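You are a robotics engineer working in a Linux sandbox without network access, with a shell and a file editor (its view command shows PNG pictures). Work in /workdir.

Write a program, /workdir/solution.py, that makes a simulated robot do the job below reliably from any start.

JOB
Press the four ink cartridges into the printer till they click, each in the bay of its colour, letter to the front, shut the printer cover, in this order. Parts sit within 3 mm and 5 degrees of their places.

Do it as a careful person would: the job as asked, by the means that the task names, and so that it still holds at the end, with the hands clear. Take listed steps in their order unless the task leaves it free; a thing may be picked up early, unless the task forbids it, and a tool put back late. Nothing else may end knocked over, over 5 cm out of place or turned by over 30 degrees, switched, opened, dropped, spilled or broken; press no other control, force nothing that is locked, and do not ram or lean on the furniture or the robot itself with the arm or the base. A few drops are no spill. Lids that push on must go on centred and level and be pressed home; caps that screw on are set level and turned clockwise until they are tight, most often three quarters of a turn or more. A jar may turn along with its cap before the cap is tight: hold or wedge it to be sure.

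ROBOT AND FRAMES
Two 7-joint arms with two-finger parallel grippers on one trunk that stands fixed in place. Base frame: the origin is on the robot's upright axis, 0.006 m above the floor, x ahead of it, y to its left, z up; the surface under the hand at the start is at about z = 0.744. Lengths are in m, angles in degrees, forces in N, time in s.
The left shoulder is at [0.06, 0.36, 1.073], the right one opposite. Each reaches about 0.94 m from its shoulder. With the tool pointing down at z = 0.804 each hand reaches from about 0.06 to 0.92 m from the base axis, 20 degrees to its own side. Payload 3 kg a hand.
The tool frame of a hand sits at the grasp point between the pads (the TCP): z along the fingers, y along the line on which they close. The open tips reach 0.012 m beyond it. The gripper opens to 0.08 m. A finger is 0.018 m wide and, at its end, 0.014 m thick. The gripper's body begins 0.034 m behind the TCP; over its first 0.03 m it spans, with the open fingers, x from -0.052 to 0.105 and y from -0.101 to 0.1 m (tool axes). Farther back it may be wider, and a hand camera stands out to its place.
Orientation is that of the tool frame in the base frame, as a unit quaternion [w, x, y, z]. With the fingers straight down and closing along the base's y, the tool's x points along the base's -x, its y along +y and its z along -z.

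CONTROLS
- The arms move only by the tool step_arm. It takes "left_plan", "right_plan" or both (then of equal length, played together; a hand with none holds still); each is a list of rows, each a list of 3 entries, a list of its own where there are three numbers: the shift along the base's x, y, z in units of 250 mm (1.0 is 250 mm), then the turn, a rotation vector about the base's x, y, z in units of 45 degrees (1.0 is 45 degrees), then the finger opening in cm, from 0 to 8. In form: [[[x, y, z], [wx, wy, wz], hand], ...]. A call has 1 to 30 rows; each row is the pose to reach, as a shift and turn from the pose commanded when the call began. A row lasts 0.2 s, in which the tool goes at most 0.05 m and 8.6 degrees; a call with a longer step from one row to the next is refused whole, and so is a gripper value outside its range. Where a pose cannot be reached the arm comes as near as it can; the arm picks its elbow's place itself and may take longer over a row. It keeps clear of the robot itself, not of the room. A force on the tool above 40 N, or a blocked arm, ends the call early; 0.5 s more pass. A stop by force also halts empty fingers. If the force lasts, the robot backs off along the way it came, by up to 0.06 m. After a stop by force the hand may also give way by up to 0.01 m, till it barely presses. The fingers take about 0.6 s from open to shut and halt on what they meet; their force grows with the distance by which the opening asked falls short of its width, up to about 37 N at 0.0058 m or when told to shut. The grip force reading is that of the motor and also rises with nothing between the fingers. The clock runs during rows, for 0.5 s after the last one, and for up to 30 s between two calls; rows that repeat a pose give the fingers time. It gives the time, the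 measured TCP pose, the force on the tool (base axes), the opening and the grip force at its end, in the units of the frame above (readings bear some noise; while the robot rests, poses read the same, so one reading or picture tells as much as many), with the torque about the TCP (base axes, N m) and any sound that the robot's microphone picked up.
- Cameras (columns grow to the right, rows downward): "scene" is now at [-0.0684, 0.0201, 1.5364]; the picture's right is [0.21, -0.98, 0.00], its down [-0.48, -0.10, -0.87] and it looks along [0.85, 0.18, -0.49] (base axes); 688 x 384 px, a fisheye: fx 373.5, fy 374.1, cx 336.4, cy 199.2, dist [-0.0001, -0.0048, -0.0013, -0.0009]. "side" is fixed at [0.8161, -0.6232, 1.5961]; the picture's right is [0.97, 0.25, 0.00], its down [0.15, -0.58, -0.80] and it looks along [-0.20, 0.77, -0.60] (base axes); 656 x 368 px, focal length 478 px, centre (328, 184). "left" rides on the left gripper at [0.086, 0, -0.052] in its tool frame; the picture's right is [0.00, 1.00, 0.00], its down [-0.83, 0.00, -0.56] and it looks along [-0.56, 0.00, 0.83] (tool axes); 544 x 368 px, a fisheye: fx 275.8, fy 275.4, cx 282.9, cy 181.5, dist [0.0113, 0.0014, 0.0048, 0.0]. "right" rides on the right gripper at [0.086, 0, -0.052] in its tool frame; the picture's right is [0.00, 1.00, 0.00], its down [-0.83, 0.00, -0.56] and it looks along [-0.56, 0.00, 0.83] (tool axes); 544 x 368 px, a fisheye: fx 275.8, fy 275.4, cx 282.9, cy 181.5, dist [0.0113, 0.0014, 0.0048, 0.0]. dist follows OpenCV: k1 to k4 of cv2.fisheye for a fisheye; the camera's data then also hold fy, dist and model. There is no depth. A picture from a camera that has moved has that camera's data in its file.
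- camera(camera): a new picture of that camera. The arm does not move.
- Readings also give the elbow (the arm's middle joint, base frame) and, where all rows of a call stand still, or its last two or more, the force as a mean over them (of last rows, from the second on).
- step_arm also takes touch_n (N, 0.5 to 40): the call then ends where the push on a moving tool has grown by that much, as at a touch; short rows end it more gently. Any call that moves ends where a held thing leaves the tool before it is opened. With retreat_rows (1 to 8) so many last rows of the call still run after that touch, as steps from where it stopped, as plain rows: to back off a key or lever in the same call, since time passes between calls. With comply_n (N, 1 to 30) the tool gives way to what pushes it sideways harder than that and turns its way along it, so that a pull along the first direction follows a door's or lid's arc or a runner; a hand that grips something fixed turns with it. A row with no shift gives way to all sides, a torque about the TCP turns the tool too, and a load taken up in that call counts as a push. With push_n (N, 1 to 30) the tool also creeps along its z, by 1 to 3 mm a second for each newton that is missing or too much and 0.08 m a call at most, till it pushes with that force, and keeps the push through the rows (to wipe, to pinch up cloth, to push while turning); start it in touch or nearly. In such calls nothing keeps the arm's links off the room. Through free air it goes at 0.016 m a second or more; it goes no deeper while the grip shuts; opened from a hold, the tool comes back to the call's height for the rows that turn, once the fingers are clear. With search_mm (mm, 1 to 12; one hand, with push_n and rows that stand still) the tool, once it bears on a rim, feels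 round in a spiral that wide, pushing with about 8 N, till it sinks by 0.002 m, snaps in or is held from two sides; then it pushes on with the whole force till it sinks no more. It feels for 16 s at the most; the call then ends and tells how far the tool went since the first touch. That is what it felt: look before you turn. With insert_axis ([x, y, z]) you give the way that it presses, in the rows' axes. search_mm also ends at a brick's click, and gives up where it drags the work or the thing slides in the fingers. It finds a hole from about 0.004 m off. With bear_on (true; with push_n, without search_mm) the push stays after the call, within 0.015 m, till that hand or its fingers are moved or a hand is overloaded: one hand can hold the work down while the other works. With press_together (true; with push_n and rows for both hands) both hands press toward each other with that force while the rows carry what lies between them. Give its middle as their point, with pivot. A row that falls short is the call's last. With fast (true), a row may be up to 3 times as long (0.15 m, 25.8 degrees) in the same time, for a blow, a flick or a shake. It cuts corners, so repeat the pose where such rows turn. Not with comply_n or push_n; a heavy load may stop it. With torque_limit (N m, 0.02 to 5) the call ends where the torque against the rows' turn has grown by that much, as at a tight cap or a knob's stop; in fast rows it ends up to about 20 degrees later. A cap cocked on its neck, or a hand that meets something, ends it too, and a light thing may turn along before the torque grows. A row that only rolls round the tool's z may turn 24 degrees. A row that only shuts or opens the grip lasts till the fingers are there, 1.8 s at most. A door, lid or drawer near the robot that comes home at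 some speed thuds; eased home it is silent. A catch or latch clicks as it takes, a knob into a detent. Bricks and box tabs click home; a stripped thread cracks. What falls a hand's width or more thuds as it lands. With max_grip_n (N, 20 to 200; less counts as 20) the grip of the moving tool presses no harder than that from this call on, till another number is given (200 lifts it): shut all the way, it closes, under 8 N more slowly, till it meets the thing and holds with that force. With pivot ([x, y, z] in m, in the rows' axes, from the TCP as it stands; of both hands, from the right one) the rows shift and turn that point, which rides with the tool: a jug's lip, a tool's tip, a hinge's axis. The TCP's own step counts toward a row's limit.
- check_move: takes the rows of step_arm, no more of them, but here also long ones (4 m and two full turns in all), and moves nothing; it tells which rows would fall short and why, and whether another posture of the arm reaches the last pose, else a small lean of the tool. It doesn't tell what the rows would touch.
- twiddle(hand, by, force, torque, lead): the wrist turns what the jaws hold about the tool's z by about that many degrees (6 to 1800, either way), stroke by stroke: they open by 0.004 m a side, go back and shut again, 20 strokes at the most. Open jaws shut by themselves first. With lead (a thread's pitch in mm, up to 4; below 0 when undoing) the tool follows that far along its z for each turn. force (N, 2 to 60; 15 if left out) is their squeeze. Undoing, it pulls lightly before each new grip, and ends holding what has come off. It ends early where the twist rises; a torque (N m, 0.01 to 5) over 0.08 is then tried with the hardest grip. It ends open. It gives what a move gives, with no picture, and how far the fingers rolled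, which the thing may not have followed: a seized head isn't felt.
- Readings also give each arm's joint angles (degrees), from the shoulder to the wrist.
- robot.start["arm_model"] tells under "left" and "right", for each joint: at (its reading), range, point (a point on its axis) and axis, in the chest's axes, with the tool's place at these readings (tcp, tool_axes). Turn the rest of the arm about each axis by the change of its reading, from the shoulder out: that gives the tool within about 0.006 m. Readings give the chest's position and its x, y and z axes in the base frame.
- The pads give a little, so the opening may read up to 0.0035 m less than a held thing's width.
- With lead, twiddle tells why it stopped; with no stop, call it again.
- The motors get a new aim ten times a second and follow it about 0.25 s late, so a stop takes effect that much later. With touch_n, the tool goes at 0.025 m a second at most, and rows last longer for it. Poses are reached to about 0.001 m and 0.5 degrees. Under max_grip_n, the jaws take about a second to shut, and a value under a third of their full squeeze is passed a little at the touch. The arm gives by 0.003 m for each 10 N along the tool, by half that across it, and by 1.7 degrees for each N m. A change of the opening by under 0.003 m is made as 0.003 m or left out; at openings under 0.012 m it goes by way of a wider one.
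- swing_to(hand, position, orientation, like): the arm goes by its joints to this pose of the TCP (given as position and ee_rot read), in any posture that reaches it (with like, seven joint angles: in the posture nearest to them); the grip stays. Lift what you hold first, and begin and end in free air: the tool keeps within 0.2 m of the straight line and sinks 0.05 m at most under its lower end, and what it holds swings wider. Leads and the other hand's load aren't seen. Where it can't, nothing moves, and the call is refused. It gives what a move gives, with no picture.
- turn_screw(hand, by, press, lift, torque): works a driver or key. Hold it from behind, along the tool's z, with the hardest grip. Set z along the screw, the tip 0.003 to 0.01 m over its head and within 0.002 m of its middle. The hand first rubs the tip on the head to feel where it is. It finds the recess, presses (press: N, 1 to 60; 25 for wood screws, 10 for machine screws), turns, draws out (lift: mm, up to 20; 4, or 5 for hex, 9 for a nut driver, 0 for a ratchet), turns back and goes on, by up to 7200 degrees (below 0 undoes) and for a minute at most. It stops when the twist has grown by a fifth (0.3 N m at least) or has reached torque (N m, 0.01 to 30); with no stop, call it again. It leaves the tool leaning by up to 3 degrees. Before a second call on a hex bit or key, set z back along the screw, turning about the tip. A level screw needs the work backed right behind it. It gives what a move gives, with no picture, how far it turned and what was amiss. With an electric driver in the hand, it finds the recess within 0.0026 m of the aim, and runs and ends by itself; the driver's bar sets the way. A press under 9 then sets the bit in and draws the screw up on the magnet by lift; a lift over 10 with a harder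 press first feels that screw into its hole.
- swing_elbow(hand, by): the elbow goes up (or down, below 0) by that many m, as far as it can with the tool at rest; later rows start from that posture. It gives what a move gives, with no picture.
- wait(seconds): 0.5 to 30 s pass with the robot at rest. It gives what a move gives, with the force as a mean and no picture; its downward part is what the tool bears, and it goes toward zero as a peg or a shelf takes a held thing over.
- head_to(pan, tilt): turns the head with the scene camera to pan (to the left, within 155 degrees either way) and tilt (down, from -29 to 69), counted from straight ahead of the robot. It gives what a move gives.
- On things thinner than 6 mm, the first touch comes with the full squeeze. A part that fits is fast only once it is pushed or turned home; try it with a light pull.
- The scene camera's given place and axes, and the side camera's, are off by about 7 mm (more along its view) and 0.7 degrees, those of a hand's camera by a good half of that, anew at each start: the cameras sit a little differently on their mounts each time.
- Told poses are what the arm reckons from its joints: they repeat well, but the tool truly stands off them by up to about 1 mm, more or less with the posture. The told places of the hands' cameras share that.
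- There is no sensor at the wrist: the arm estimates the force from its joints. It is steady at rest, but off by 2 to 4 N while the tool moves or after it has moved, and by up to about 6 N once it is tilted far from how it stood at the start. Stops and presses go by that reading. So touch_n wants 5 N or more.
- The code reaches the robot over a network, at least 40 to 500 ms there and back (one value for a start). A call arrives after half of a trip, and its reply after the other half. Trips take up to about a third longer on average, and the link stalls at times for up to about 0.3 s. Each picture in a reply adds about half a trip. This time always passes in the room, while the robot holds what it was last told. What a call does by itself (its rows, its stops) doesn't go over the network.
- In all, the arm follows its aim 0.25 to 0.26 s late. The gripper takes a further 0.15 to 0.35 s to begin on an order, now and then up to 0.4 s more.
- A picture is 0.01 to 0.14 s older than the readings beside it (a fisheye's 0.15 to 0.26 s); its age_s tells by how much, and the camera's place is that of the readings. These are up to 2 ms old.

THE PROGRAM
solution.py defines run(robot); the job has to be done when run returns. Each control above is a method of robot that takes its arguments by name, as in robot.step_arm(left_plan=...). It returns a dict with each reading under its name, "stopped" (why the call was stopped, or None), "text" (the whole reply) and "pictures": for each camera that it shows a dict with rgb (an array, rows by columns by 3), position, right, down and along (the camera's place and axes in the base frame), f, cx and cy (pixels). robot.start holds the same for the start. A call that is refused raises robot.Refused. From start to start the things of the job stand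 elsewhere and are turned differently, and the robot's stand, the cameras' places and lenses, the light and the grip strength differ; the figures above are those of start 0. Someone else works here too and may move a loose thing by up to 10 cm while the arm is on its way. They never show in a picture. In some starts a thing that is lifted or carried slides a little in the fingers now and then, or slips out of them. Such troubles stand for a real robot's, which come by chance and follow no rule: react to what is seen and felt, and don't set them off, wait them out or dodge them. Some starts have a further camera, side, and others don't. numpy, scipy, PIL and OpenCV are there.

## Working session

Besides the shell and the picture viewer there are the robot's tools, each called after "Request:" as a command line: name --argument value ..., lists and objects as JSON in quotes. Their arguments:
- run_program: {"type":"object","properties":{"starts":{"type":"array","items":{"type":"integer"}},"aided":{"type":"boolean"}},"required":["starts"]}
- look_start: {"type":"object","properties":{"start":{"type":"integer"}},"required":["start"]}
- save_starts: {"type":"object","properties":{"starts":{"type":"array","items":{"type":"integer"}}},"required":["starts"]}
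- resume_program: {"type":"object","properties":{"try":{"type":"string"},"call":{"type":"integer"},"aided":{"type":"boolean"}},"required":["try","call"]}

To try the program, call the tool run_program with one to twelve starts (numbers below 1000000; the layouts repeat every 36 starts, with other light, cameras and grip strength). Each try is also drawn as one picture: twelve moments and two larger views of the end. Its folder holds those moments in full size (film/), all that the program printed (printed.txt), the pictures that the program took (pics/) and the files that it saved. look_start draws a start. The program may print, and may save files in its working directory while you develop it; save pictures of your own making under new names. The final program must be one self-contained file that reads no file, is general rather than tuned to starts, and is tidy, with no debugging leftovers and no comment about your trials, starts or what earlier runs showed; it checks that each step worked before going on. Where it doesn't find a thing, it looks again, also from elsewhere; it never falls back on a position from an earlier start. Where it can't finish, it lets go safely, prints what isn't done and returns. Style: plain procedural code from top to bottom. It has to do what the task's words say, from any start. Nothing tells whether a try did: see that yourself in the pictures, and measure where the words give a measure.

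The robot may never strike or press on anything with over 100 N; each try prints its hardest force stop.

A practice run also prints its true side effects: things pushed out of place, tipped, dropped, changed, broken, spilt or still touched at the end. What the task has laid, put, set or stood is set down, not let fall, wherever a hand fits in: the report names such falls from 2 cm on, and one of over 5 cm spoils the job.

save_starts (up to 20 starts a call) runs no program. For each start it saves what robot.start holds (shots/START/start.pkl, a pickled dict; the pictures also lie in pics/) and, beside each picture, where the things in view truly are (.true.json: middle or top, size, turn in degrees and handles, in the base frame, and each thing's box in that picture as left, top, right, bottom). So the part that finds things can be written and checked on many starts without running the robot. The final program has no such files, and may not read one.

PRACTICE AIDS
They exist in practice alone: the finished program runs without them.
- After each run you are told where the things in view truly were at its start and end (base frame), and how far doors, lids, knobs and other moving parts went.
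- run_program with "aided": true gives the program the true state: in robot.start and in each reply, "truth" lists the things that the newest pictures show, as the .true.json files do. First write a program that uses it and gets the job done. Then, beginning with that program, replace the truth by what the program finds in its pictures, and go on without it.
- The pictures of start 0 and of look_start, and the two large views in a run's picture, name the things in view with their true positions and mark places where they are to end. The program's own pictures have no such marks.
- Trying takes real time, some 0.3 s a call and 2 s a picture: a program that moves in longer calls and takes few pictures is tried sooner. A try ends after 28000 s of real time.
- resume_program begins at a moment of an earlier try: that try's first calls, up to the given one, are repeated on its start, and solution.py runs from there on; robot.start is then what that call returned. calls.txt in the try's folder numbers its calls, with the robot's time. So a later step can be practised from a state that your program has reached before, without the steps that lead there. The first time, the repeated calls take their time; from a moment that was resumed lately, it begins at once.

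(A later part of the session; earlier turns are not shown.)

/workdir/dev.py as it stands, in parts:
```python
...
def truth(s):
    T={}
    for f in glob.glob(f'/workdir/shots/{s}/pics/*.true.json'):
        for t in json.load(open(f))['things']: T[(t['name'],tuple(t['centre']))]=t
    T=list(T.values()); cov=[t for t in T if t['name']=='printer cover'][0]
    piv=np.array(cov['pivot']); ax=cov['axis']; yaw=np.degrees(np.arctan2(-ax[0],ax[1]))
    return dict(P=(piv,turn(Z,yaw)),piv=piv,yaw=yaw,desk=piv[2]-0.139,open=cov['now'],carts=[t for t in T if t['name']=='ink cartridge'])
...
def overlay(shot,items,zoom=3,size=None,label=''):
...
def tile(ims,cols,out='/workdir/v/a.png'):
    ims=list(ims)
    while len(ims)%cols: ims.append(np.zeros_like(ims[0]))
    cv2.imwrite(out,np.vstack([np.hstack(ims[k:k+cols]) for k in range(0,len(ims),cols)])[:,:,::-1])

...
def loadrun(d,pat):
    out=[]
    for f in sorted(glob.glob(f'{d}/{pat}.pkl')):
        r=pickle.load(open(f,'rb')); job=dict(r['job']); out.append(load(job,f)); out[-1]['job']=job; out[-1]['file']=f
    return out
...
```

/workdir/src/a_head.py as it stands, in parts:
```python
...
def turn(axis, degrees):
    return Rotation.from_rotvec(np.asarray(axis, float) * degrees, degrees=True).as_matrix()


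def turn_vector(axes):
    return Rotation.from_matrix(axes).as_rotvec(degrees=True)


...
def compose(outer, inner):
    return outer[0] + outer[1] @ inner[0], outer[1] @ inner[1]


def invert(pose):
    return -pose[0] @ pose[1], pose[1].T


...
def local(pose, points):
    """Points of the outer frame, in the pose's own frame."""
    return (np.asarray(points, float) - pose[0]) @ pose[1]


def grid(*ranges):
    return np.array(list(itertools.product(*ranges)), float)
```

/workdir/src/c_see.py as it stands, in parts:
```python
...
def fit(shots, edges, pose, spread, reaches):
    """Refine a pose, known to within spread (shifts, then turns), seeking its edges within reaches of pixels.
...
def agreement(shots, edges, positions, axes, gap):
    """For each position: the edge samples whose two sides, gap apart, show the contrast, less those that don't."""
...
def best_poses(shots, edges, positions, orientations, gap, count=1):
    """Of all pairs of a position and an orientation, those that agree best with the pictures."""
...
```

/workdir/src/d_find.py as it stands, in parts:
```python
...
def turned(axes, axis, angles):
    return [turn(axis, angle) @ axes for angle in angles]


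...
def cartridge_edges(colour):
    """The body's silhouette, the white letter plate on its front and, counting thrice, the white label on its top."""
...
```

```bash
cd /workdir && cat > lg.sh <<'E'
#!/bin/bash
# lg.sh run start [from-clock] [to-clock]
awk -v a=${3:-0} -v b=${4:-99999} '$1>=a && $1<=b' /workdir/runs/$1_start$2/log.txt | sed -E 's/stopped in row ([0-9]+) \((left|right) hand\): /row\1 /; s/the force on the tool changed by as much as was asked; the commanded pose now lies on the row.s line, as far along as the tool got/TOUCH/; s/; the commanded pose is now the measured one//; s/ +/ /g' | grep -v '! row[0-9]* TOUCH' | cut -c1-170
E
chmod +x lg.sh; ./lg.sh 010 0 | grep -E "!|press|cover|pulled|bay"; for s in 5 7; do echo == $s; ./lg.sh 010 $s; done; echo == 10; ./lg.sh 010 10 | grep -E "!|hover|held|not|longer|set"
```

```text
86 #8 bay None [0.2 0.2 1.1] [2.3, 0.0, 3.4]
94 #8 ! None snap
94 #8 press snap 0.4 [-3.5, -2.2, 14.2]
138 #11 bay None [0. 0.2 1.8] [-0.4, -0.6, 3.4]
146 #11 ! None snap
146 #11 press snap 1.0 [-2.3, -0.8, 14.9]
212 #16 bay None [ 0.1 -0. 2.6] [0.6, 0.0, 4.7]
220 #16 press 3.0 [-7.0, -2.5, 20.7]
221 #16 ! None snap
223 #16 press snap 0.5 [-8.8, -2.0, 25.2]
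301 #21 bay None [-0.2 0.1 2.4] [0.4, -0.6, 4.9]
309 #21 press 2.0 [-4.9, -3.4, 16.2]
310 #21 ! None snap
312 #21 press snap 0.7 [-8.9, -5.1, 22.7]
319 #22 cover 113.0 136.05276079917184 182
336 #22 pulled None [0.4, 0.4, 1.1]
345 #22 ! row20 the force on the tool passed its limit at 40 N (the readings are from after the stop) click
346 #22 press click 0.7 [0.4, -0.1, 1.3]
== 5
30 #5 grip black right 0.06 0 True [-134.9 297. -106.1] [ 0. -0. -0.] 0.0
67 #6 hover black [ 0.6 0. -0.1] [-0. -0. -0.9] 0.71 29.4
72 #6 down None [-0.3 -0. -0.2] [1.9, -0.5, 1.5]
74 #6 shut 0.0152 [1.7, -0.3, 1.6]
84 #7 held black [-0.1 0. 37. ] [0.1 0.6 0.1] 0.88
92 #8 held black [-0.1 0. 37. ] [0.1 0.6 0.2] 0.96
93 #8 ! row2 the held thing left the tool None
96 #8 set None [ 0.1 -0.1 -1.3] [1.5, -0.4, 0.0]
99 #8 grip black right 0.04 0 True [-300. 280. -111.] [ 0. -0. 0.] 0.0
104 #9 hover black [ 8.8 -13.8 -0.3] [ 0. -0. 4.1] 0.22 0.3
104 #9 the black cartridge is no longer where it was seen
120 #12 no hand can take the black cartridge where it is
148 #15 grip black right 1.4 90.0 False [-290.3 250.3 -130.9] [-51.3 -51.3 79. ] 0.0
177 #16 hover black [ 0.3 0.1 -0.8] [-0. 0. -0.2] 0.87 52.2
182 #16 down None [-0.2 0. -0.4] [0.9, -1.1, 1.3]
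183 #16 shut 0.0 [1.0, -1.1, 1.3]
187 #16 the fingers did not get hold of the black cartridge
== 7
29 #5 grip black right 0.05 0 True [-160.2 297.8 -107. ] [ 0. -0. -0.] 0.0
65 #6 hover black [ 0.1 -0.1 0.6] [-0. -0. 0.5] 0.77 30.6
70 #6 down None [-0. 0.6 0.4] [-1.6, 0.4, 1.1]
71 #6 shut 0.0151 [-1.6, 0.6, 1.1]
82 #7 held black [-0.4 0.1 27.5] [-0.2 0.2 0.3] 0.82
87 #8 held black [ 5.5 0.2 28.1] [-0.4 12.9 0.4] 0.63
93 #8 bay row5 TOUCH [-0.2 -0. 6. ] [-1.0, 0.0, -0.1]
103 #8 press 17.0 [-2.1, -0.7, 3.9]
103 #8 the black cartridge did not click into its bay
120 #11 grip black left 1.24 0 False [ -5.6 518.8 -109.2] [14.1 14.1 89.2] 0.0
142 #12 hover black [ 0.5 5.9 -0.4] [-0. -0. -2.8] 0.21 0.8
142 #12 the black cartridge is no longer where it was seen
154 #15 grip black left 1.25 0 False [ -6.6 398.5 -107.7] [-14.1 14.1 -89.2] -0.0
176 #16 hover black [-1.9 1. -0.4] [ 0. -0. 9.7] 0.32 9.2
== 10
55 #6 hover yellow [0.7 0.5 0.3] [0. 0. 0.4] 0.85 61.5
70 #7 held yellow [ 6. 0. 25.4] [-0. 11.8 0. ] 0.84
74 #7 set row4 TOUCH [ 0. -0.5 1.2] [-1.3, 0.0, -0.6]
88 #8 hover yellow [-0.4 -0.3 -0.3] [ 0. -0. 0.] 0.97 67.3
103 #9 held yellow [-0.4 0. 27.7] [-0.1 0.4 0.1] 0.88
108 #10 held yellow [-0.5 0.1 27.8] [-0.2 0.3 0.2] 0.86
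126 #10 ! None snap
138 #11 hover black [-0.1 1.1 1.1] [ 0. 0. -0.5] 0.77 49.1
154 #12 held black [ 3.2 -0.1 26.2] [ 10.5 -0.5 179.6] 0.82
158 #12 set row4 TOUCH [0.5 0.6 1.1] [-1.5, -0.9, -1.1]
177 #13 hover black [-1.1 0.8 -0.1] [-0. 0. -0.2] 1.0 65.3
190 #14 held black [-0.7 -0. 32.7] [ 0. -0. 0.] 0.83
195 #15 held black [-0.5 -0.1 32.6] [ 0.2 0.1 -0.1] 0.8
217 #15 ! None snap
233 #16 hover magenta [1.1 1.2 0.7] [ 0. -0. -0.9] 0.75 44.9
248 #17 held magenta [ 1. 0. 26.9] [ 1.9 -1.4 -90.1] 0.64
250 #17 ! row2 the force on the tool passed its limit at 40 N (the readings are from after the stop) None
253 #17 set row3 TOUCH [-1. -0.2 14.1] [-1.1, -0.1, -0.7]
268 #18 hover magenta [25.4 0.3 0.1] [ 0. 0. 179.8] 0.55 -0.0
268 #18 the magenta cartridge is no longer where it was seen
300 #22 hover magenta [-0.5 -1.6 -1.4] [ 0. 0. -2.4] 0.96 64.0
314 #23 held magenta [-1. -0. 29.9] [-0.1 0.4 0.1] 0.89
318 #24 held magenta [-1. 0. 29.9] [-0.2 0.4 0.1] 0.86
339 #24 ! None snap
350 #25 hover cyan [1.2 0. 0.1] [ 0. -0. -0.1] 0.76 50.0
366 #26 held cyan [-16.7 -0.8 23.9] [ 23.3 -23.6 -87.7] 0.31
366 #26 the cyan cartridge is not seen in the hand
366 #26 still held 0.0468
370 #27 held cyan [-16.7 -0.7 23.9] [ 23.3 -23.6 -87.7] 0.35
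```

```bash
cd /workdir && echo == 14; ./lg.sh 010 14 95; echo == 16; ./lg.sh 010 16 180;  echo == 21; ./lg.sh 010 21 260; echo == 34; ./lg.sh 010 34 95 | grep -vE "down|shut|press|bay"
cat > vw.py <<'E'
from dev import *
import dev
ims=[]
for a in sys.argv[2:]:
    s,n=a.split(':'); sh=loadrun(f'runs/{sys.argv[1]}_start{s}',f'{int(n):02d}_*')[0]; job=sh['job']; items=[]
    if job['held']: items.append((compose(sh['tool'],job['held']),cartridge_edges('cyan')))
    items+=[(p,cartridge_edges(c)) for c,p in job['cartridges'].items()]
    ims.append(overlay(sh,items,1,None,a+' '+sh['file'].split('_',2)[-1][:-4]))
tile(ims,3)
E
python vw.py 010 7:8 10:17 10:18 10:26 21:22 5:12
```

```text
== 14
100 #8 press 1.8 [-5.1, -3.3, 18.1]
101 #8 ! None snap
102 #8 press snap 0.0 [-6.9, -4.2, 23.0]
104 #8 grip magenta left 1.11 0 False [-111.7 267.1 -107. ] [ 0. -0. -90.] 0.0
114 #9 hover magenta [-0.2 2.3 0.7] [-0. 0. -1.] 0.76 45.7
118 #9 down None [-0. 0.2 0.5] [-1.7, -0.5, 0.6]
120 #9 shut 0.0451 [-1.5, -0.5, 0.0]
127 #10 held magenta [-1.7 -0.1 28.6] [ 0.2 -0.3 -90. ] 0.65
130 #10 set None [ 0.2 0.9 -1.2] [1.0, 1.0, 1.6]
133 #10 grip magenta right 0.05 0 True [-340. 100. -111.] [-0. 0. -0.] 0.0
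144 #11 hover magenta [ 0.3 1.1 -0.6] [0. 0. 0.] 0.94 50.4
149 #11 down None [-0.1 0.8 -0.6] [-0.1, -0.7, 1.7]
151 #11 shut 0.0151 [0.0, -0.6, 1.7]
156 #11 ! row14 the held thing left the tool thud
157 #11 the right hand was stopped on its way (row14 the held thing left the tool)
175 #14 grip magenta right 2.13 0 False [-270.2 20.4 -131.8] [-89.9 -4.7 -4.7] 0.0
188 #15 hover magenta [0.5 2.4 1. ] [122.8 131.6 0. ] 0.73 25.7
188 #15 grip magenta right 2.11 0 False [-269.3 22.6 -130.8] [89.9 -4.7 4.7] -0.0
193 #16 hover magenta [-0.1 -0.1 0.1] [-0. -0. 0.] 0.73 25.5
198 #16 down None [ 0.3 -0.1 -0.3] [-2.0, -1.2, 2.2]
200 #16 shut 0.0554 [-1.3, -1.1, 1.8]
207 #17 held magenta [-1.4 -0.3 12.2] [89.9 -3.4 3.4] 0.78
209 #17 set None [0.7 0.9 0.2] [-0.8, -2.0, 6.5]
213 #17 grip magenta right 6.44 90.0 False [-360. 100. -131.3] [ 51.3 -51.3 -79. ] -0.11
221 #18 hover magenta [ 1.4 1.4 -0.7] [-0. 0. 0.3] 0.79 51.3
226 #18 down None [ 0.1 0.4 -0.7] [-1.8, -1.1, 3.9]
227 #18 shut 0.0459 [-1.9, -1.1, 3.8]
235 #19 held magenta [-5.1 -0.2 27.4] [ 35.3 -35.5 -84.5] 0.29
235 #19 the magenta cartridge is not seen in the hand
235 #19 still held 0.0459
239 #20 held magenta [-5.2 -0.2 27.4] [ 35.3 -35.5 -84.5] 0.31
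== 16
187 #14 hover cyan [ 0.4 0.4 -0.6] [-0. 0. -0.3] 0.97 65.9
192 #14 down None [0.2 0.1 0.6] [-1.0, 0.5, 0.4]
194 #14 shut 0.0151 [-1.1, 0.6, 0.5]
202 #15 held cyan [-0.1 0.1 29. ] [0. 0.4 0. ] 0.88
206 #16 held cyan [-0. 0.1 28.9] [0. 0.3 0. ] 0.87
213 #16 bay None [0.2 0.4 2.1] [1.5, -0.1, 4.1]
222 #16 ! None snap
222 #16 press snap 1.0 [-5.1, -0.5, 16.6]
223 #16 grip black left 2.63 0 False [ -5.2 294.3 -130.7] [78. 78. 63.2] -0.0
233 #17 hover black [2. 0.7 0.2] [0. 0. 0.6] 0.83 25.9
239 #17 down row4 TOUCH [0.4 0.1 4.6] [0.8, -1.1, 0.0]
241 #17 the fingers did not get hold of the black cartridge
254 #20 grip black right 1.74 90.0 False [-189.6 322.3 -130.6] [ 51.3 -51.3 -79. ] 0.0
279 #21 hover black [10.3 -9.5 -0.8] [ 0. 0. -0.6] 0.44 12.0
279 #21 grip black right 1.75 90.0 False [-178.5 313.8 -131.4] [ 46.7 -46.7 -80.9] 0.0
284 #22 hover black [ 0.9 -0.9 -0.8] [ 0. 0. -0.2] 0.43 12.4
290 #22 down row3 TOUCH [ 0.1 0. 15.7] [1.6, -0.5, 0.3]
291 #22 the fingers did not get hold of the black cartridge
309 #25 grip black left 2.29 0 False [-207.1 287.9 -130.1] [ 12.7 121. -121. ] -0.0
328 #26 hover black [5.7 3.4 0.8] [ -89.1 -156.4 0. ] 0.59 19.0
328 #26 grip black right 1.7 90.0 False [-201.7 291.8 -129.4] [ 51.3 -51.3 -79. ] -0.0
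342 #27 hover black [ 8.3 -5.2 0.3] [ 0. 0. 11.5] 0.21 2.7
342 #27 the black cartridge is no longer where it was seen
== 21
267 #21 ! None snap
267 #21 press snap -0.0 [-4.5, 1.5, 17.2]
268 #21 grip magenta right 5.0 0 False [ 15.5 239.8 -108.8] [ 0. 0. 90.] 0.24
281 #22 hover magenta [ 1.3 1.4 -1. ] [-0. 0. 0.1] 0.85 74.1
286 #22 down None [-0.2 -0.1 0. ] [-1.7, 3.3, 0.4]
287 #22 shut 0.0466 [-2.0, 3.6, 1.0]
298 #23 held magenta [-5.1 0.6 18.2] [-19. -19.2 88.5] 0.22
298 #23 the magenta cartridge is not seen in the hand
298 #23 still held 0.0466
302 #24 held magenta [-5. 0.6 17.9] [-18.6 -18.8 88.6] 0.22
== 34
96 #7 held black [ 1. 0.1 30. ] [-0. 0.3 0.1] 0.84
102 #8 held black [ 0.3 -0. 30.3] [ 0.1 -0.2 0.1] 0.81
121 #8 ! None snap
126 #8 grip magenta right 0.15 0 True [-102.9 283.3 -107.2] [ -0. -12. -0.] -0.0
133 #9 hover magenta [ 1.2 -1.7 0.2] [-0. 0. -1.] 0.82 43.3
150 #10 held magenta [-5.8 0. 29.6] [ -0. -11. 0.1] 0.9
156 #11 held magenta [-6. 0.1 29.8] [ -0. -10.9 0.2] 0.88
173 #11 ! None snap
174 #11 grip cyan left 1.15 0 False [ -85.6 251.8 -107.6] [ 4.7 4.7 89.9] 0.0
185 #12 hover cyan [ 0.4 -0.3 1.2] [-0. -0. 1.2] 0.71 40.2
200 #12 ! row22 the held thing left the tool thud
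201 #12 the left hand was stopped on its way (row22 the held thing left the tool)
219 #15 grip cyan left 1.76 90.0 False [-248.2 292.1 -131. ] [-51.3 -51.3 79. ] -0.0
228 #16 hover cyan [ 1.4 0.5 -0.7] [ 0. -0. 0.3] 0.74 49.9
250 #17 held cyan [-11.6 0.1 21.8] [-42.1 -42.3 82.4] 0.98
254 #18 held cyan [-11.4 0.1 21.5] [-42.3 -42.6 82.2] 0.97
258 #18 set None [-0. 0.4 -1.7] [-1.5, 0.4, -0.8]
261 #18 grip cyan right 0.08 0 True [-360. 240. -111.] [ 0. -0. 0.] 0.0
275 #19 hover cyan [11.4 1.5 -0.9] [0. 0. 0.5] 0.83 54.3
275 #19 grip cyan right 0.08 0 True [-348.5 239.1 -111.9] [ 0. -0. -0.] 0.0
279 #20 hover cyan [-0.1 -0.3 -0.6] [ 0. 0. -0.] 0.94 49.2
291 #20 ! row5 the held thing left the tool thud
293 #20 the right hand was stopped on its way (row5 the held thing left the tool)
313 #23 grip cyan right 2.09 0 False [-284.1 212.3 -132.3] [ -6.5 -124.2 -124.2] -0.0
329 #24 hover cyan [ 2.8 -1.1 1.1] [ 75.5 163.4 0. ] 0.93 32.5
329 #24 grip cyan right 2.09 0 False [-281.6 210.6 -131.2] [ 6.5 -124.2 124.2] -0.0
334 #25 hover cyan [-0.1 0. 0.2] [-0. 0. -0.4] 0.92 31.2
350 #26 held cyan [ 1.2 -1.2 7.8] [ 5.9 -124.5 124.6] 0.88
355 #26 set row4 TOUCH [ 0.5 -0.2 -0. ] [-0.8, -0.2, 2.4]
358 #26 grip cyan right 8.12 0 False [-380. 240. -131.3] [ 0. -127.3 127.3] 0.0
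365 #27 hover cyan [ 16.6 -11.7 0.1] [ 0. -0. -8.1] 0.07 -0.5
365 #27 the cyan cartridge is no longer where it was seen
```

View /workdir/v/a.png

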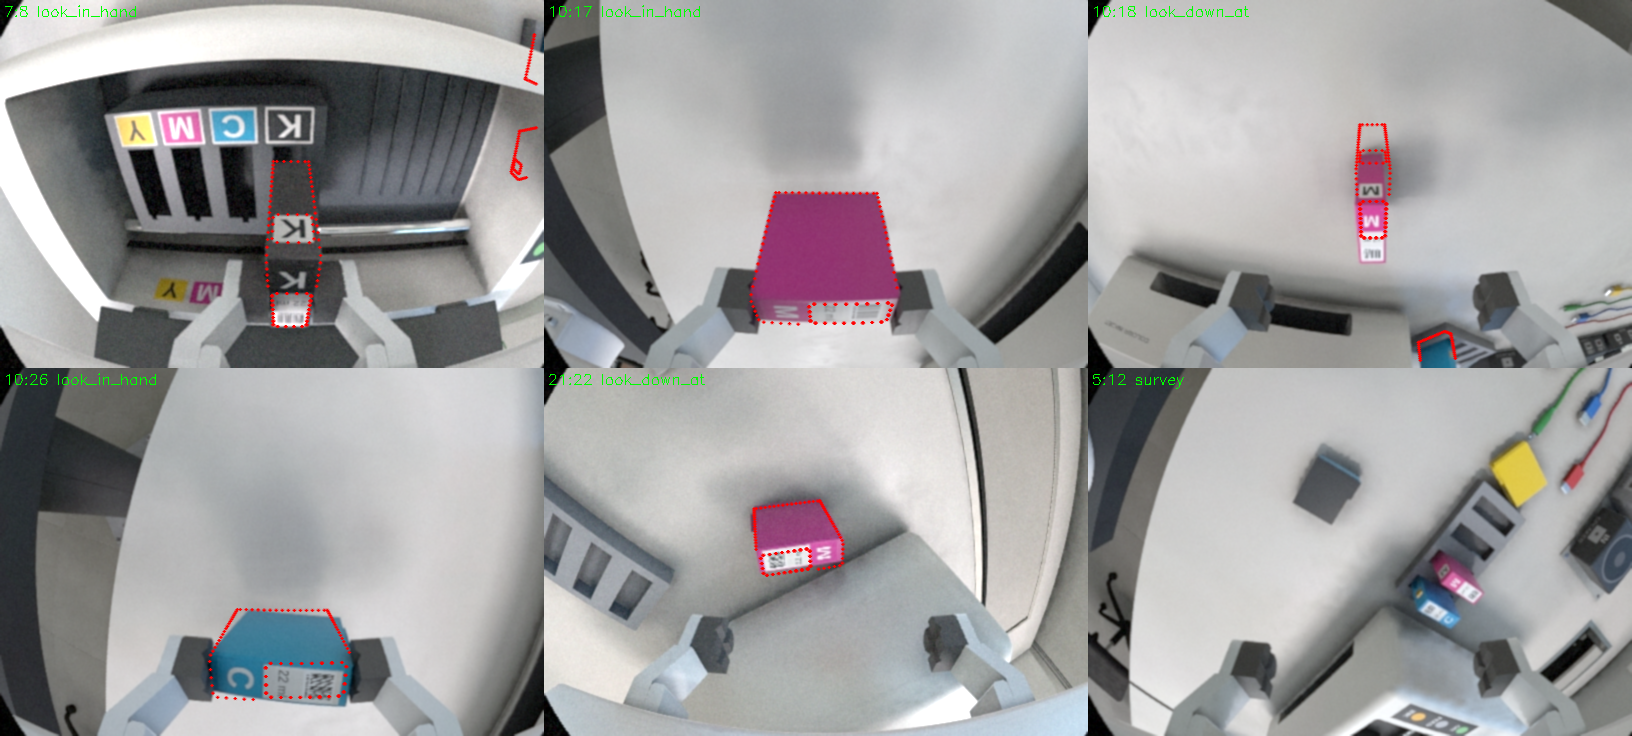

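```bash
cd /workdir && awk '$2>246 && $2<258' runs/010_start10/calls.txt | tr '\n' ';'; echo; awk '$2>86 && $2<106' runs/010_start7/calls.txt | tr '\n' ';'; cp solution.py v/sol_010.py; cat > solution.py <<'E'
import cv2, numpy as np
def run(robot):
    s=robot.start; print(s['text'][:700])
    robot.wait(seconds=0.6)
    ims=[cv2.resize(robot.camera(camera=c)['pictures'][c]['rgb'],(544,368)) for c in ('left','right','scene')]
    cv2.imwrite('m.png',np.hstack(ims)[:,:,::-1])
E
```

```text
127 247.0 s step_arm;128 248.2 s wait;129 248.4 s camera;130 249.7 s step_arm;131 250.9 s wait;132 252.1 s step_arm;133 253.3 s wait;134 255.0 s step_arm;135 256.4 s step_arm;
35 86.7 s wait;36 86.8 s camera;37 87.9 s step_arm;38 88.9 s step_arm;39 90.1 s wait;40 91.9 s step_arm;41 93.1 s wait;42 94.6 s step_arm;43 95.8 s step_arm;44 96.9 s step_arm;45 98.5 s step_arm;46 101.4 s step_arm;47 102.6 s wait;48 103.4 s step_arm;
```

Request:
resume_program --try "010_start10" --call 130

```text
start 10: the program ran to its end; ended at 252 s after 4 calls; force stops 1, the hardest at 40 N; side effects: ink pink is still touched; picture: runs/011_start10/film.png
truly, at the start (base frame, m): ink cartridge middle [0.801, 0.141, 0.78], turned 48.0 degrees; ink cartridge middle [0.753, 0.087, 0.78], turned 48.0 degrees; ink cartridge middle [0.779, 0.112, 0.78], turned -132.0 degrees; ink cartridge middle [0.827, 0.166, 0.78], turned -132.0 degrees; printer cover middle [0.835, -0.169, 0.955], turned to 120.0 degrees (shut 0.0, open 125.0)
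truly, at the end (base frame, m): ink cartridge middle [0.726, -0.163, 0.847], turned -99.0 degrees; ink cartridge middle [0.753, 0.087, 0.78], turned 48.0 degrees; ink cartridge middle [0.478, -0.011, 0.775], turned -86.0 degrees; ink cartridge middle [0.714, -0.24, 0.847], turned -99.0 degrees; printer cover middle [0.836, -0.169, 0.955], turned to 120.4 degrees (shut 0.0, open 125.0); inkjet printer middle [0.769, -0.158, 0.815], turned -99.0 degrees; cartridge holder middle [0.79, 0.126, 0.756], turned -132.0 degrees; green plug middle [0.718, 0.303, 0.752], turned 171.0 degrees; red plug middle [0.793, 0.283, 0.752], turned 171.0 degrees
truly, parts that move: printer cover turns from 0 (shut) to 125 (open) degrees: 120 at the start, 120 to 120.4 on the way, 120.4 at the end; end desk cable flap turns from 0 (shut) to 95 (open) degrees: -0 at the start, -0 to -0 on the way, -0 at the end
clock: 249.7
left_position: [0.4786, -0.012, 0.8167]
left_ee_rot: [-0.001, 0.693, 0.721, 0.009]
left_force: [0.9, -0.8, 0.9]
left_wrist_torque: [0.2, 0.26, 0.19]
left_grip_width: 0.0456
left_grip_force: 0.1
left_joint angles: [6.6, 32.0, 33.7, 122.9, -33.6, 34.3, -22.8]
left_elbow: [0.2789, 0.2881, 1.3048]
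right_position: [0.3891, -0.4002, 1.1326]
right_ee_rot: [0.0, 0.0, 1.0, 0.0]
right_force: [-0.6, 0.0, -1.3]
right_wrist_torque: [-0.01, -0.14, -0.08]
right_grip_width: 0.0
right_grip_force: 20.7
right_joint angles: [-20.4, -42.5, 10.9, 147.2, 7.6, 74.9, -14.3]
right_elbow: [-0.079, -0.2921, 1.3611]
left joints allow a turn about the tool's z of: [200.0, -200.0]
chest position: [-0.0002, 0.
```

Request:
resume_program --try "010_start7" --call 46

```text
start 7: the program ran to its end; ended at 103 s after 4 calls; force stops 0; side effects: ink black is still touched; picture: runs/012_start7/film.png
truly, at the start (base frame, m): ink cartridge middle [0.675, 0.064, 0.787], turned 82.0 degrees; ink cartridge middle [0.665, -0.008, 0.787], turned 82.0 degrees; ink cartridge middle [0.673, 0.028, 0.787], turned -98.0 degrees; ink cartridge middle [0.772, 0.018, 0.762], turned 17.0 degrees; printer cover middle [0.81, -0.262, 0.966], turned to 112.8 degrees (shut 0.0, open 125.0)
truly, at the end (base frame, m): ink cartridge middle [0.707, -0.256, 0.865], turned -100.0 degrees; ink cartridge middle [0.665, -0.008, 0.787], turned 82.0 degrees; ink cartridge middle [0.673, 0.028, 0.787], turned -98.0 degrees; ink cartridge middle [0.772, 0.018, 0.762], turned 17.0 degrees; printer cover middle [0.81, -0.262, 0.966], turned to 112.9 degrees (shut 0.0, open 125.0); inkjet printer middle [0.753, -0.252, 0.822], turned -100.0 degrees; cartridge holder middle [0.674, 0.046, 0.763], turned -98.0 degrees; end desk cable flap middle [1.028, -0.221, 0.755], turned to -0.0 degrees (shut 0.0, open 95.0)
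truly, parts that move: printer cover turns from 0 (shut) to 125 (open) degrees: 112.8 at the start, 112.8 to 112.9 on the way, 112.9 at the end; end desk cable flap turns from 0 (shut) to 95 (open) degrees: -0 at the start, -0 to -0 on the way, -0 at the end
clock: 101.4
left_position: [0.3896, 0.4001, 1.1332]
left_ee_rot: [0.0, 0.002, 1.0, 0.001]
left_force: [1.4, 0.2, 1.3]
left_wrist_torque: [-0.03, 0.14, 0.11]
left_grip_width: 0.08
left_grip_force: 0.0
left_joint angles: [4.7, -42.2, -9.4, 147.1, -6.6, 74.8, -0.7]
left_elbow: [-0.0901, 0.3861, 1.3618]
right_position: [0.7084, -0.2567, 0.9107]
right_ee_rot: [-0.002, 0.088, 0.996, 0.0]
right_force: [-1.8, -0.4, 3.5]
right_wrist_torque: [-0.01, -0.06, -0.05]
right_grip_width: 0.0
right_grip_force: 33.4
right_joint angles: [22.5, 30.1, -15.1, 102.0, 9.9, 49.4, 13.0]
right_elbow: [0.2782, -0.2931, 1.307]
right joints allow a turn about the tool's z of: [130.0, -260.0]
chest position: [0.0, -0.0002
```

```bash
cd /workdir && python -c "
import cv2,numpy as np
cv2.imwrite('v/a.png',np.vstack([cv2.imread('runs/011_start10/m.png'),cv2.imread('runs/012_start7/m.png')]))
from dev import *
t=truth(7); print(t['piv'],local(t['P'],[0.707,-0.256,0.865])*1000, local(t['P'],[0.7084, -0.2567, 0.9107])*1000); print(truth(10)['desk'])
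"; cp v/sol_010.py solution.py
```

```text
[ 0.78 -0.26  0.89] [-74.09 -11.71 -28.  ] [-72.59 -12.16  17.7 ]
0.748
```

View /workdir/v/a.png

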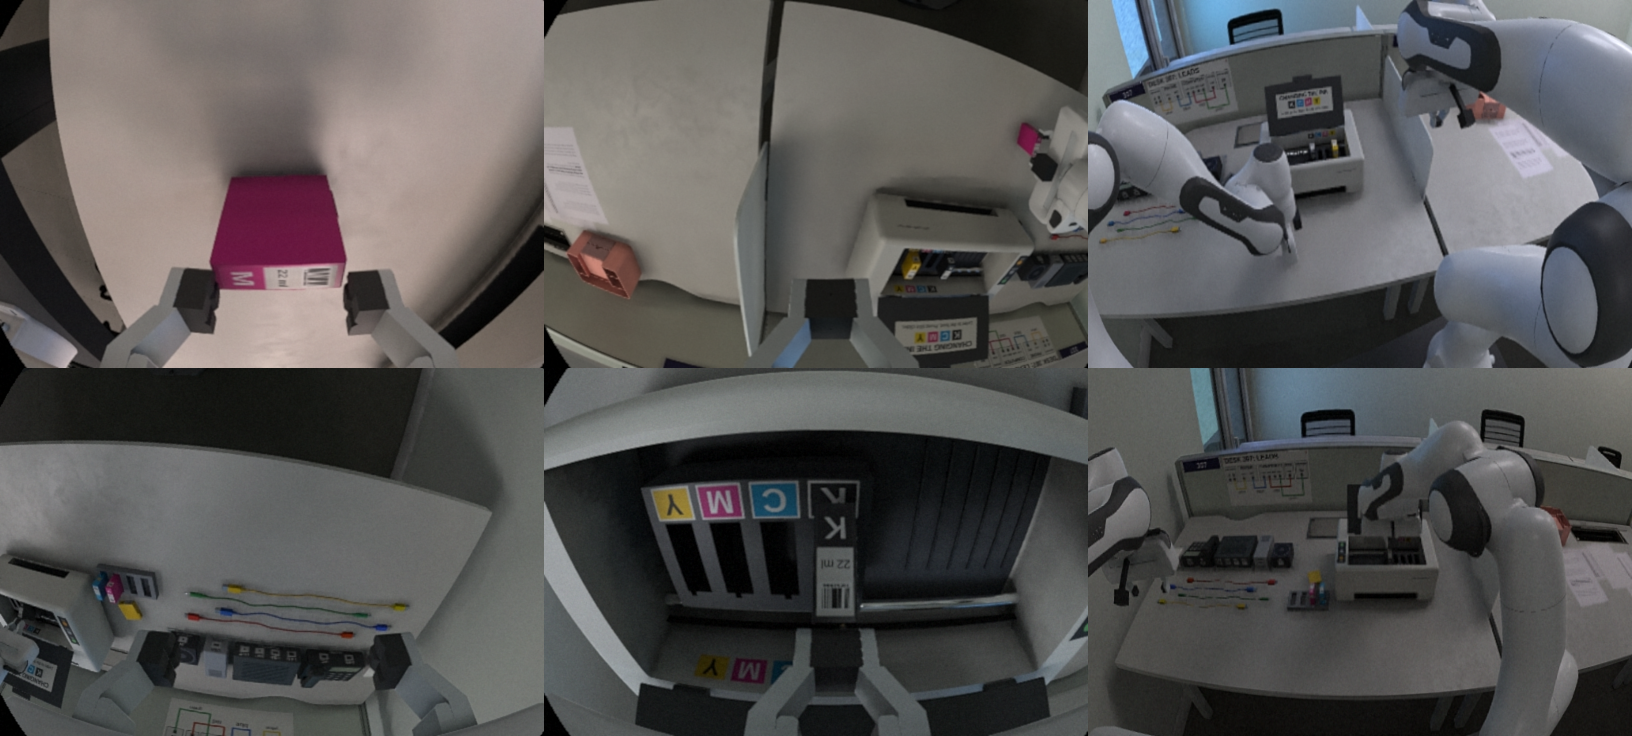

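```bash
cd /workdir
cat > t13.py <<'E'
from dev import *
import dev
def colour_of(f):
    d=os.path.dirname(f); n=int(os.path.basename(f)[:2])
    for l in open(d+'/log.txt'):
        w=l.split()
        if w[1]==f'#{n}' and w[2] in('held','hover'): return w[3]
if __name__=='__main__':
  for d in sorted(glob.glob('runs/009_*')+glob.glob('runs/010_*')):
    for shot in loadrun(d,'*_look_in_hand'):
        c=colour_of(shot['file']); held=shot['job']['held']
        view, edges = dict(shot, camera=compose(invert(shot["tool"]), shot["camera"])), cartridge_edges(c)
        steps = np.arange(-0.012, 0.0121, 0.0015); out=[]
        G=[held]+[best_poses([view], edges[::2], turn(Y,a)@held[0] + grid(steps, [0], steps), turned(turn(Y,a)@held[1], Y, (-4,0,4)), 0.002)[0] for a in (0,-12,12,-24,24)]
        closing = np.abs(held[1][1]); spread = np.r_[0.005 - 0.004 * closing, 1 + 8 * closing]
        for g in G:
            p,s=fit([view],edges,g,spread,(4,3,2,2,2)); r=turn_vector(p[1]@held[1].T)
            out.append((s,agreement([view],edges,p[0][None],p[1],0.0012)[0],r[1],(p[0]-held[0])[2]*1000))
        out=np.array(out); k=out[:,0].argmax()
        if c=='black' or out[0,0]<out[k,0]-0.03 or out[k,0]<0.6: print(shot['file'][5:-17],c[0],' | '.join('%.2f %3.0f %3.0f° %2.0f'%tuple(o) for o in out))
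E
OMP_NUM_THREADS=1 python t13.py
```

```text
009_start1/10 b 0.85  62   1°  0 | 0.81  63   1° -0 | 0.55  25  -7°  1 | 0.65  42  10°  0 | 0.81  65  -0°  1 | 0.33  16  20° -9
009_start1/11 b 0.79  64  -0°  0 | 0.79  64  -0°  0 | 0.80  66  -0°  0 | 0.51  13  15°  2 | 0.58  47  -6° -0 | 0.41   6  28° -3
009_start20/07 y 0.88  66   0° -1 | 0.91  66   0° -1 | 0.90  66   0° -1 | 0.92  65   0° -0 | 0.72  37  -5° -1 | 0.73  47   5° -0
010_start0/10 b 0.82  58  -0° -0 | 0.84  58  -0° -0 | 0.86  58  -0° -0 | 0.84  57  -0° -0 | 0.84  58  -0° -0 | 0.36  12  18°  3
010_start0/11 b 0.78  55  -0°  0 | 0.78  55  -0°  0 | 0.77  55  -0°  0 | 0.57  44  13°  1 | 0.77  56  -0°  0 | 0.39   0  19°  3
010_start0/13 m 0.61  29  -1° -0 | 0.61  32  -1°  0 | 0.67  28  -2° -2 | 0.58  19   3°  1 | 0.68  28  -3° -2 | 0.10 -16  23° -1
010_start0/18 c 0.74  48  -1° -0 | 0.74  48  -1° -0 | 0.62  35  -4° -0 | 0.78  46  -1° -0 | 0.66  46  -1° -1 | 0.70  16   3° -3
010_start10/12 b 0.83  49   1° -1 | 0.83  49   1° -1 | 0.78  44  -4° -1 | 0.77  42   6°  1 | 0.66  42  -5° -2 | 0.25   1  21°  4
010_start10/14 b 0.68  37   7°  3 | 0.84  60  -0°  5 | 0.86  61  -0°  5 | 0.73  42   9°  3 | 0.64  32  -7°  5 | 0.45  28  16°  4
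010_start10/15 b 0.80  46   0° -0 | 0.80  46   0° -0 | 0.80  50  -1°  1 | 0.59  37   8° -1 | 0.79  49  -0°  0 | 0.24   5  22° -2
010_start10/26 c 0.34  24   0° -0 | 0.34  24   0°  0 | 0.31  24  -1°  0 | 0.33  16  14°  3 | 0.26   3  -9°  0 | 0.30  13  18°  4
010_start10/27 c 0.35  25   0°  0 | 0.29  24   0°  0 | 0.34  12  -2°  1 | 0.33  16  14°  4 | 0.29   7  -8° -0 | 0.30  14  17°  4
010_start14/07 b 0.85  55   0° -0 | 0.85  55   0° -0 | 0.88  55   0° -0 | 0.63  39  12° -1 | 0.59  23  -9° -0 | 0.38  22  20°  3
010_start14/08 b 0.82  60   0° -0 | 0.82  60   0° -0 | 0.54  26 -10° -4 | 0.53  40  15°  2 | 0.59  19 -10°  0 | 0.50  40  15°  2
010_start14/10 m 0.63  36  -0°  1 | 0.66  37  -0°  1 | 0.55  35  -1°  1 | 0.65  38   0°  2 | 0.58  35  -1°  1 | 0.48  14   8°  2
010_start14/17 m 0.76  32   2°  5 | 0.77  32   2°  5 | 0.43  14  -9°  2 | 0.80  31   2°  5 | 0.39   7 -22°  0 | 0.42  21  19°  9
010_start14/19 m 0.78  67   9°  4 | 0.80  67   9°  4 | 0.32  27  -1° -1 | 0.84  67   9°  4 | 0.27  17  -9° -5 | 0.84  62  19°  7
010_start14/20 m 0.77  67   9°  4 | 0.85  68   9°  4 | 0.28  27  -1° -1 | 0.90  68   9°  4 | 0.28  17  -9° -5 | 0.83  62  19°  7
010_start21/08 y 0.91  67   0° -0 | 0.91  67   0° -0 | 0.90  67   0°  0 | 0.96  67   1° -0 | 0.93  67  -0°  0 | 0.62  41  10°  1
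010_start21/10 b 0.84  58   1°  0 | 0.83  58   1° -0 | 0.85  59   1°  0 | 0.71  40  11° -1 | 0.65  30  -7°  1 | 0.42  -0  21°  3
010_start21/11 b 0.79  47  -0°  0 | 0.79  47  -0°  0 | 0.80  47  -1°  1 | 0.63  45  12°  0 | 0.55  12 -13°  2 | 0.50  -4  23°  4
010_start21/12 b 0.63  43  -4°  0 | 0.64  43  -4°  0 | 0.93  68 -12° -0 | 0.44   9   6° -7 | 0.92  68 -12° -0 | 0.26 -16  21° -12
010_start21/13 b 0.94  66   0° -0 | 0.94  66   0° -0 | 0.94  66  -0° -0 | 0.76  48   2°  0 | 0.64  29  -9° -0 | 0.45  19  19° -6
010_start21/15 b 0.87  59   1°  0 | 0.85  59   1°  0 | 0.85  59   0°  1 | 0.69  43  11° -1 | 0.84  58   0°  0 | 0.43  -8  25°  4
010_start21/16 b 0.80  48   0°  0 | 0.80  47   0°  0 | 0.77  49  -0°  1 | 0.62  40  12°  1 | 0.56  17 -13°  2 | 0.36  -0  22°  3
010_start21/20 c 0.92  70   1° -0 | 0.92  70   1° -0 | 0.93  70   1°  0 | 0.95  69   1° -0 | 0.94  70   1° -0 | 0.78  51   4° -0
010_start21/21 c 0.88  71   0° -0 | 0.88  71   0° -0 | 0.92  70   0°  0 | 0.51  40  16°  0 | 0.92  70  -0°  0 | 0.53  -1  19°  4
010_start21/23 m 0.14 -12  -1° -3 | 0.12 -19   0° -4 | 0.20   1 -22° -9 | 0.16   1   3°  5 | 0.23   2 -23° -10 | 0.11  -5  25° -11
010_start21/24 m 0.14  -8  -1° -3 | 0.15 -18  -0° -4 | 0.21  -3 -21° -9 | 0.09 -11   7° -7 | 0.22   1 -22° -9 | 0.11  -5  24° -11
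010_start34/07 b 0.85  54   0°  2 | 0.81  53   0°  2 | 0.85  54   0°  2 | 0.86  53   0°  2 | 0.87  53  -0°  2 | 0.54  35  12°  2
010_start34/08 b 0.80  55  -0°  0 | 0.80  55  -0°  0 | 0.80  55  -1°  0 | 0.56  40  11° -0 | 0.53  24 -14°  2 | 0.33  16  22°  2
010_start34/17 c 0.81  61   0°  0 | 0.79  61   0°  1 | 0.81  60   0°  1 | 0.97  70  12°  6 | 0.47  27 -25° -9 | 0.95  64  21° 10
010_start5/07 b 0.67  37  11°  7 | 0.88  61   1°  9 | 0.87  61   1°  9 | 0.87  60   1°  9 | 0.47  14 -11° 10 | 0.68  36   8°  8
010_start5/08 b 0.95  73   0°  0 | 0.95  73   0°  0 | 0.97  74  -0°  0 | 0.67  46  11° -1 | 0.66  42  -7° -2 | 0.49  24  14° -3
010_start7/07 b 0.79  48   0°  0 | 0.79  48   0°  0 | 0.80  48   0°  0 | 0.62  32   8° -2 | 0.80  48   0°  0 | 0.41  -5  17°  3
010_start7/08 b 0.78  42  -0°  0 | 0.79  42  -0°  0 | 0.79  42  -0°  0 | 0.64  38  13°  1 | 0.78  41  -0°  1 | 0.42 -20  28°  3
```

```bash
cd /workdir && python vw.py 010 34:17 34:18 14:19 21:23 16:17 16:26
```

```text
(no output)
```

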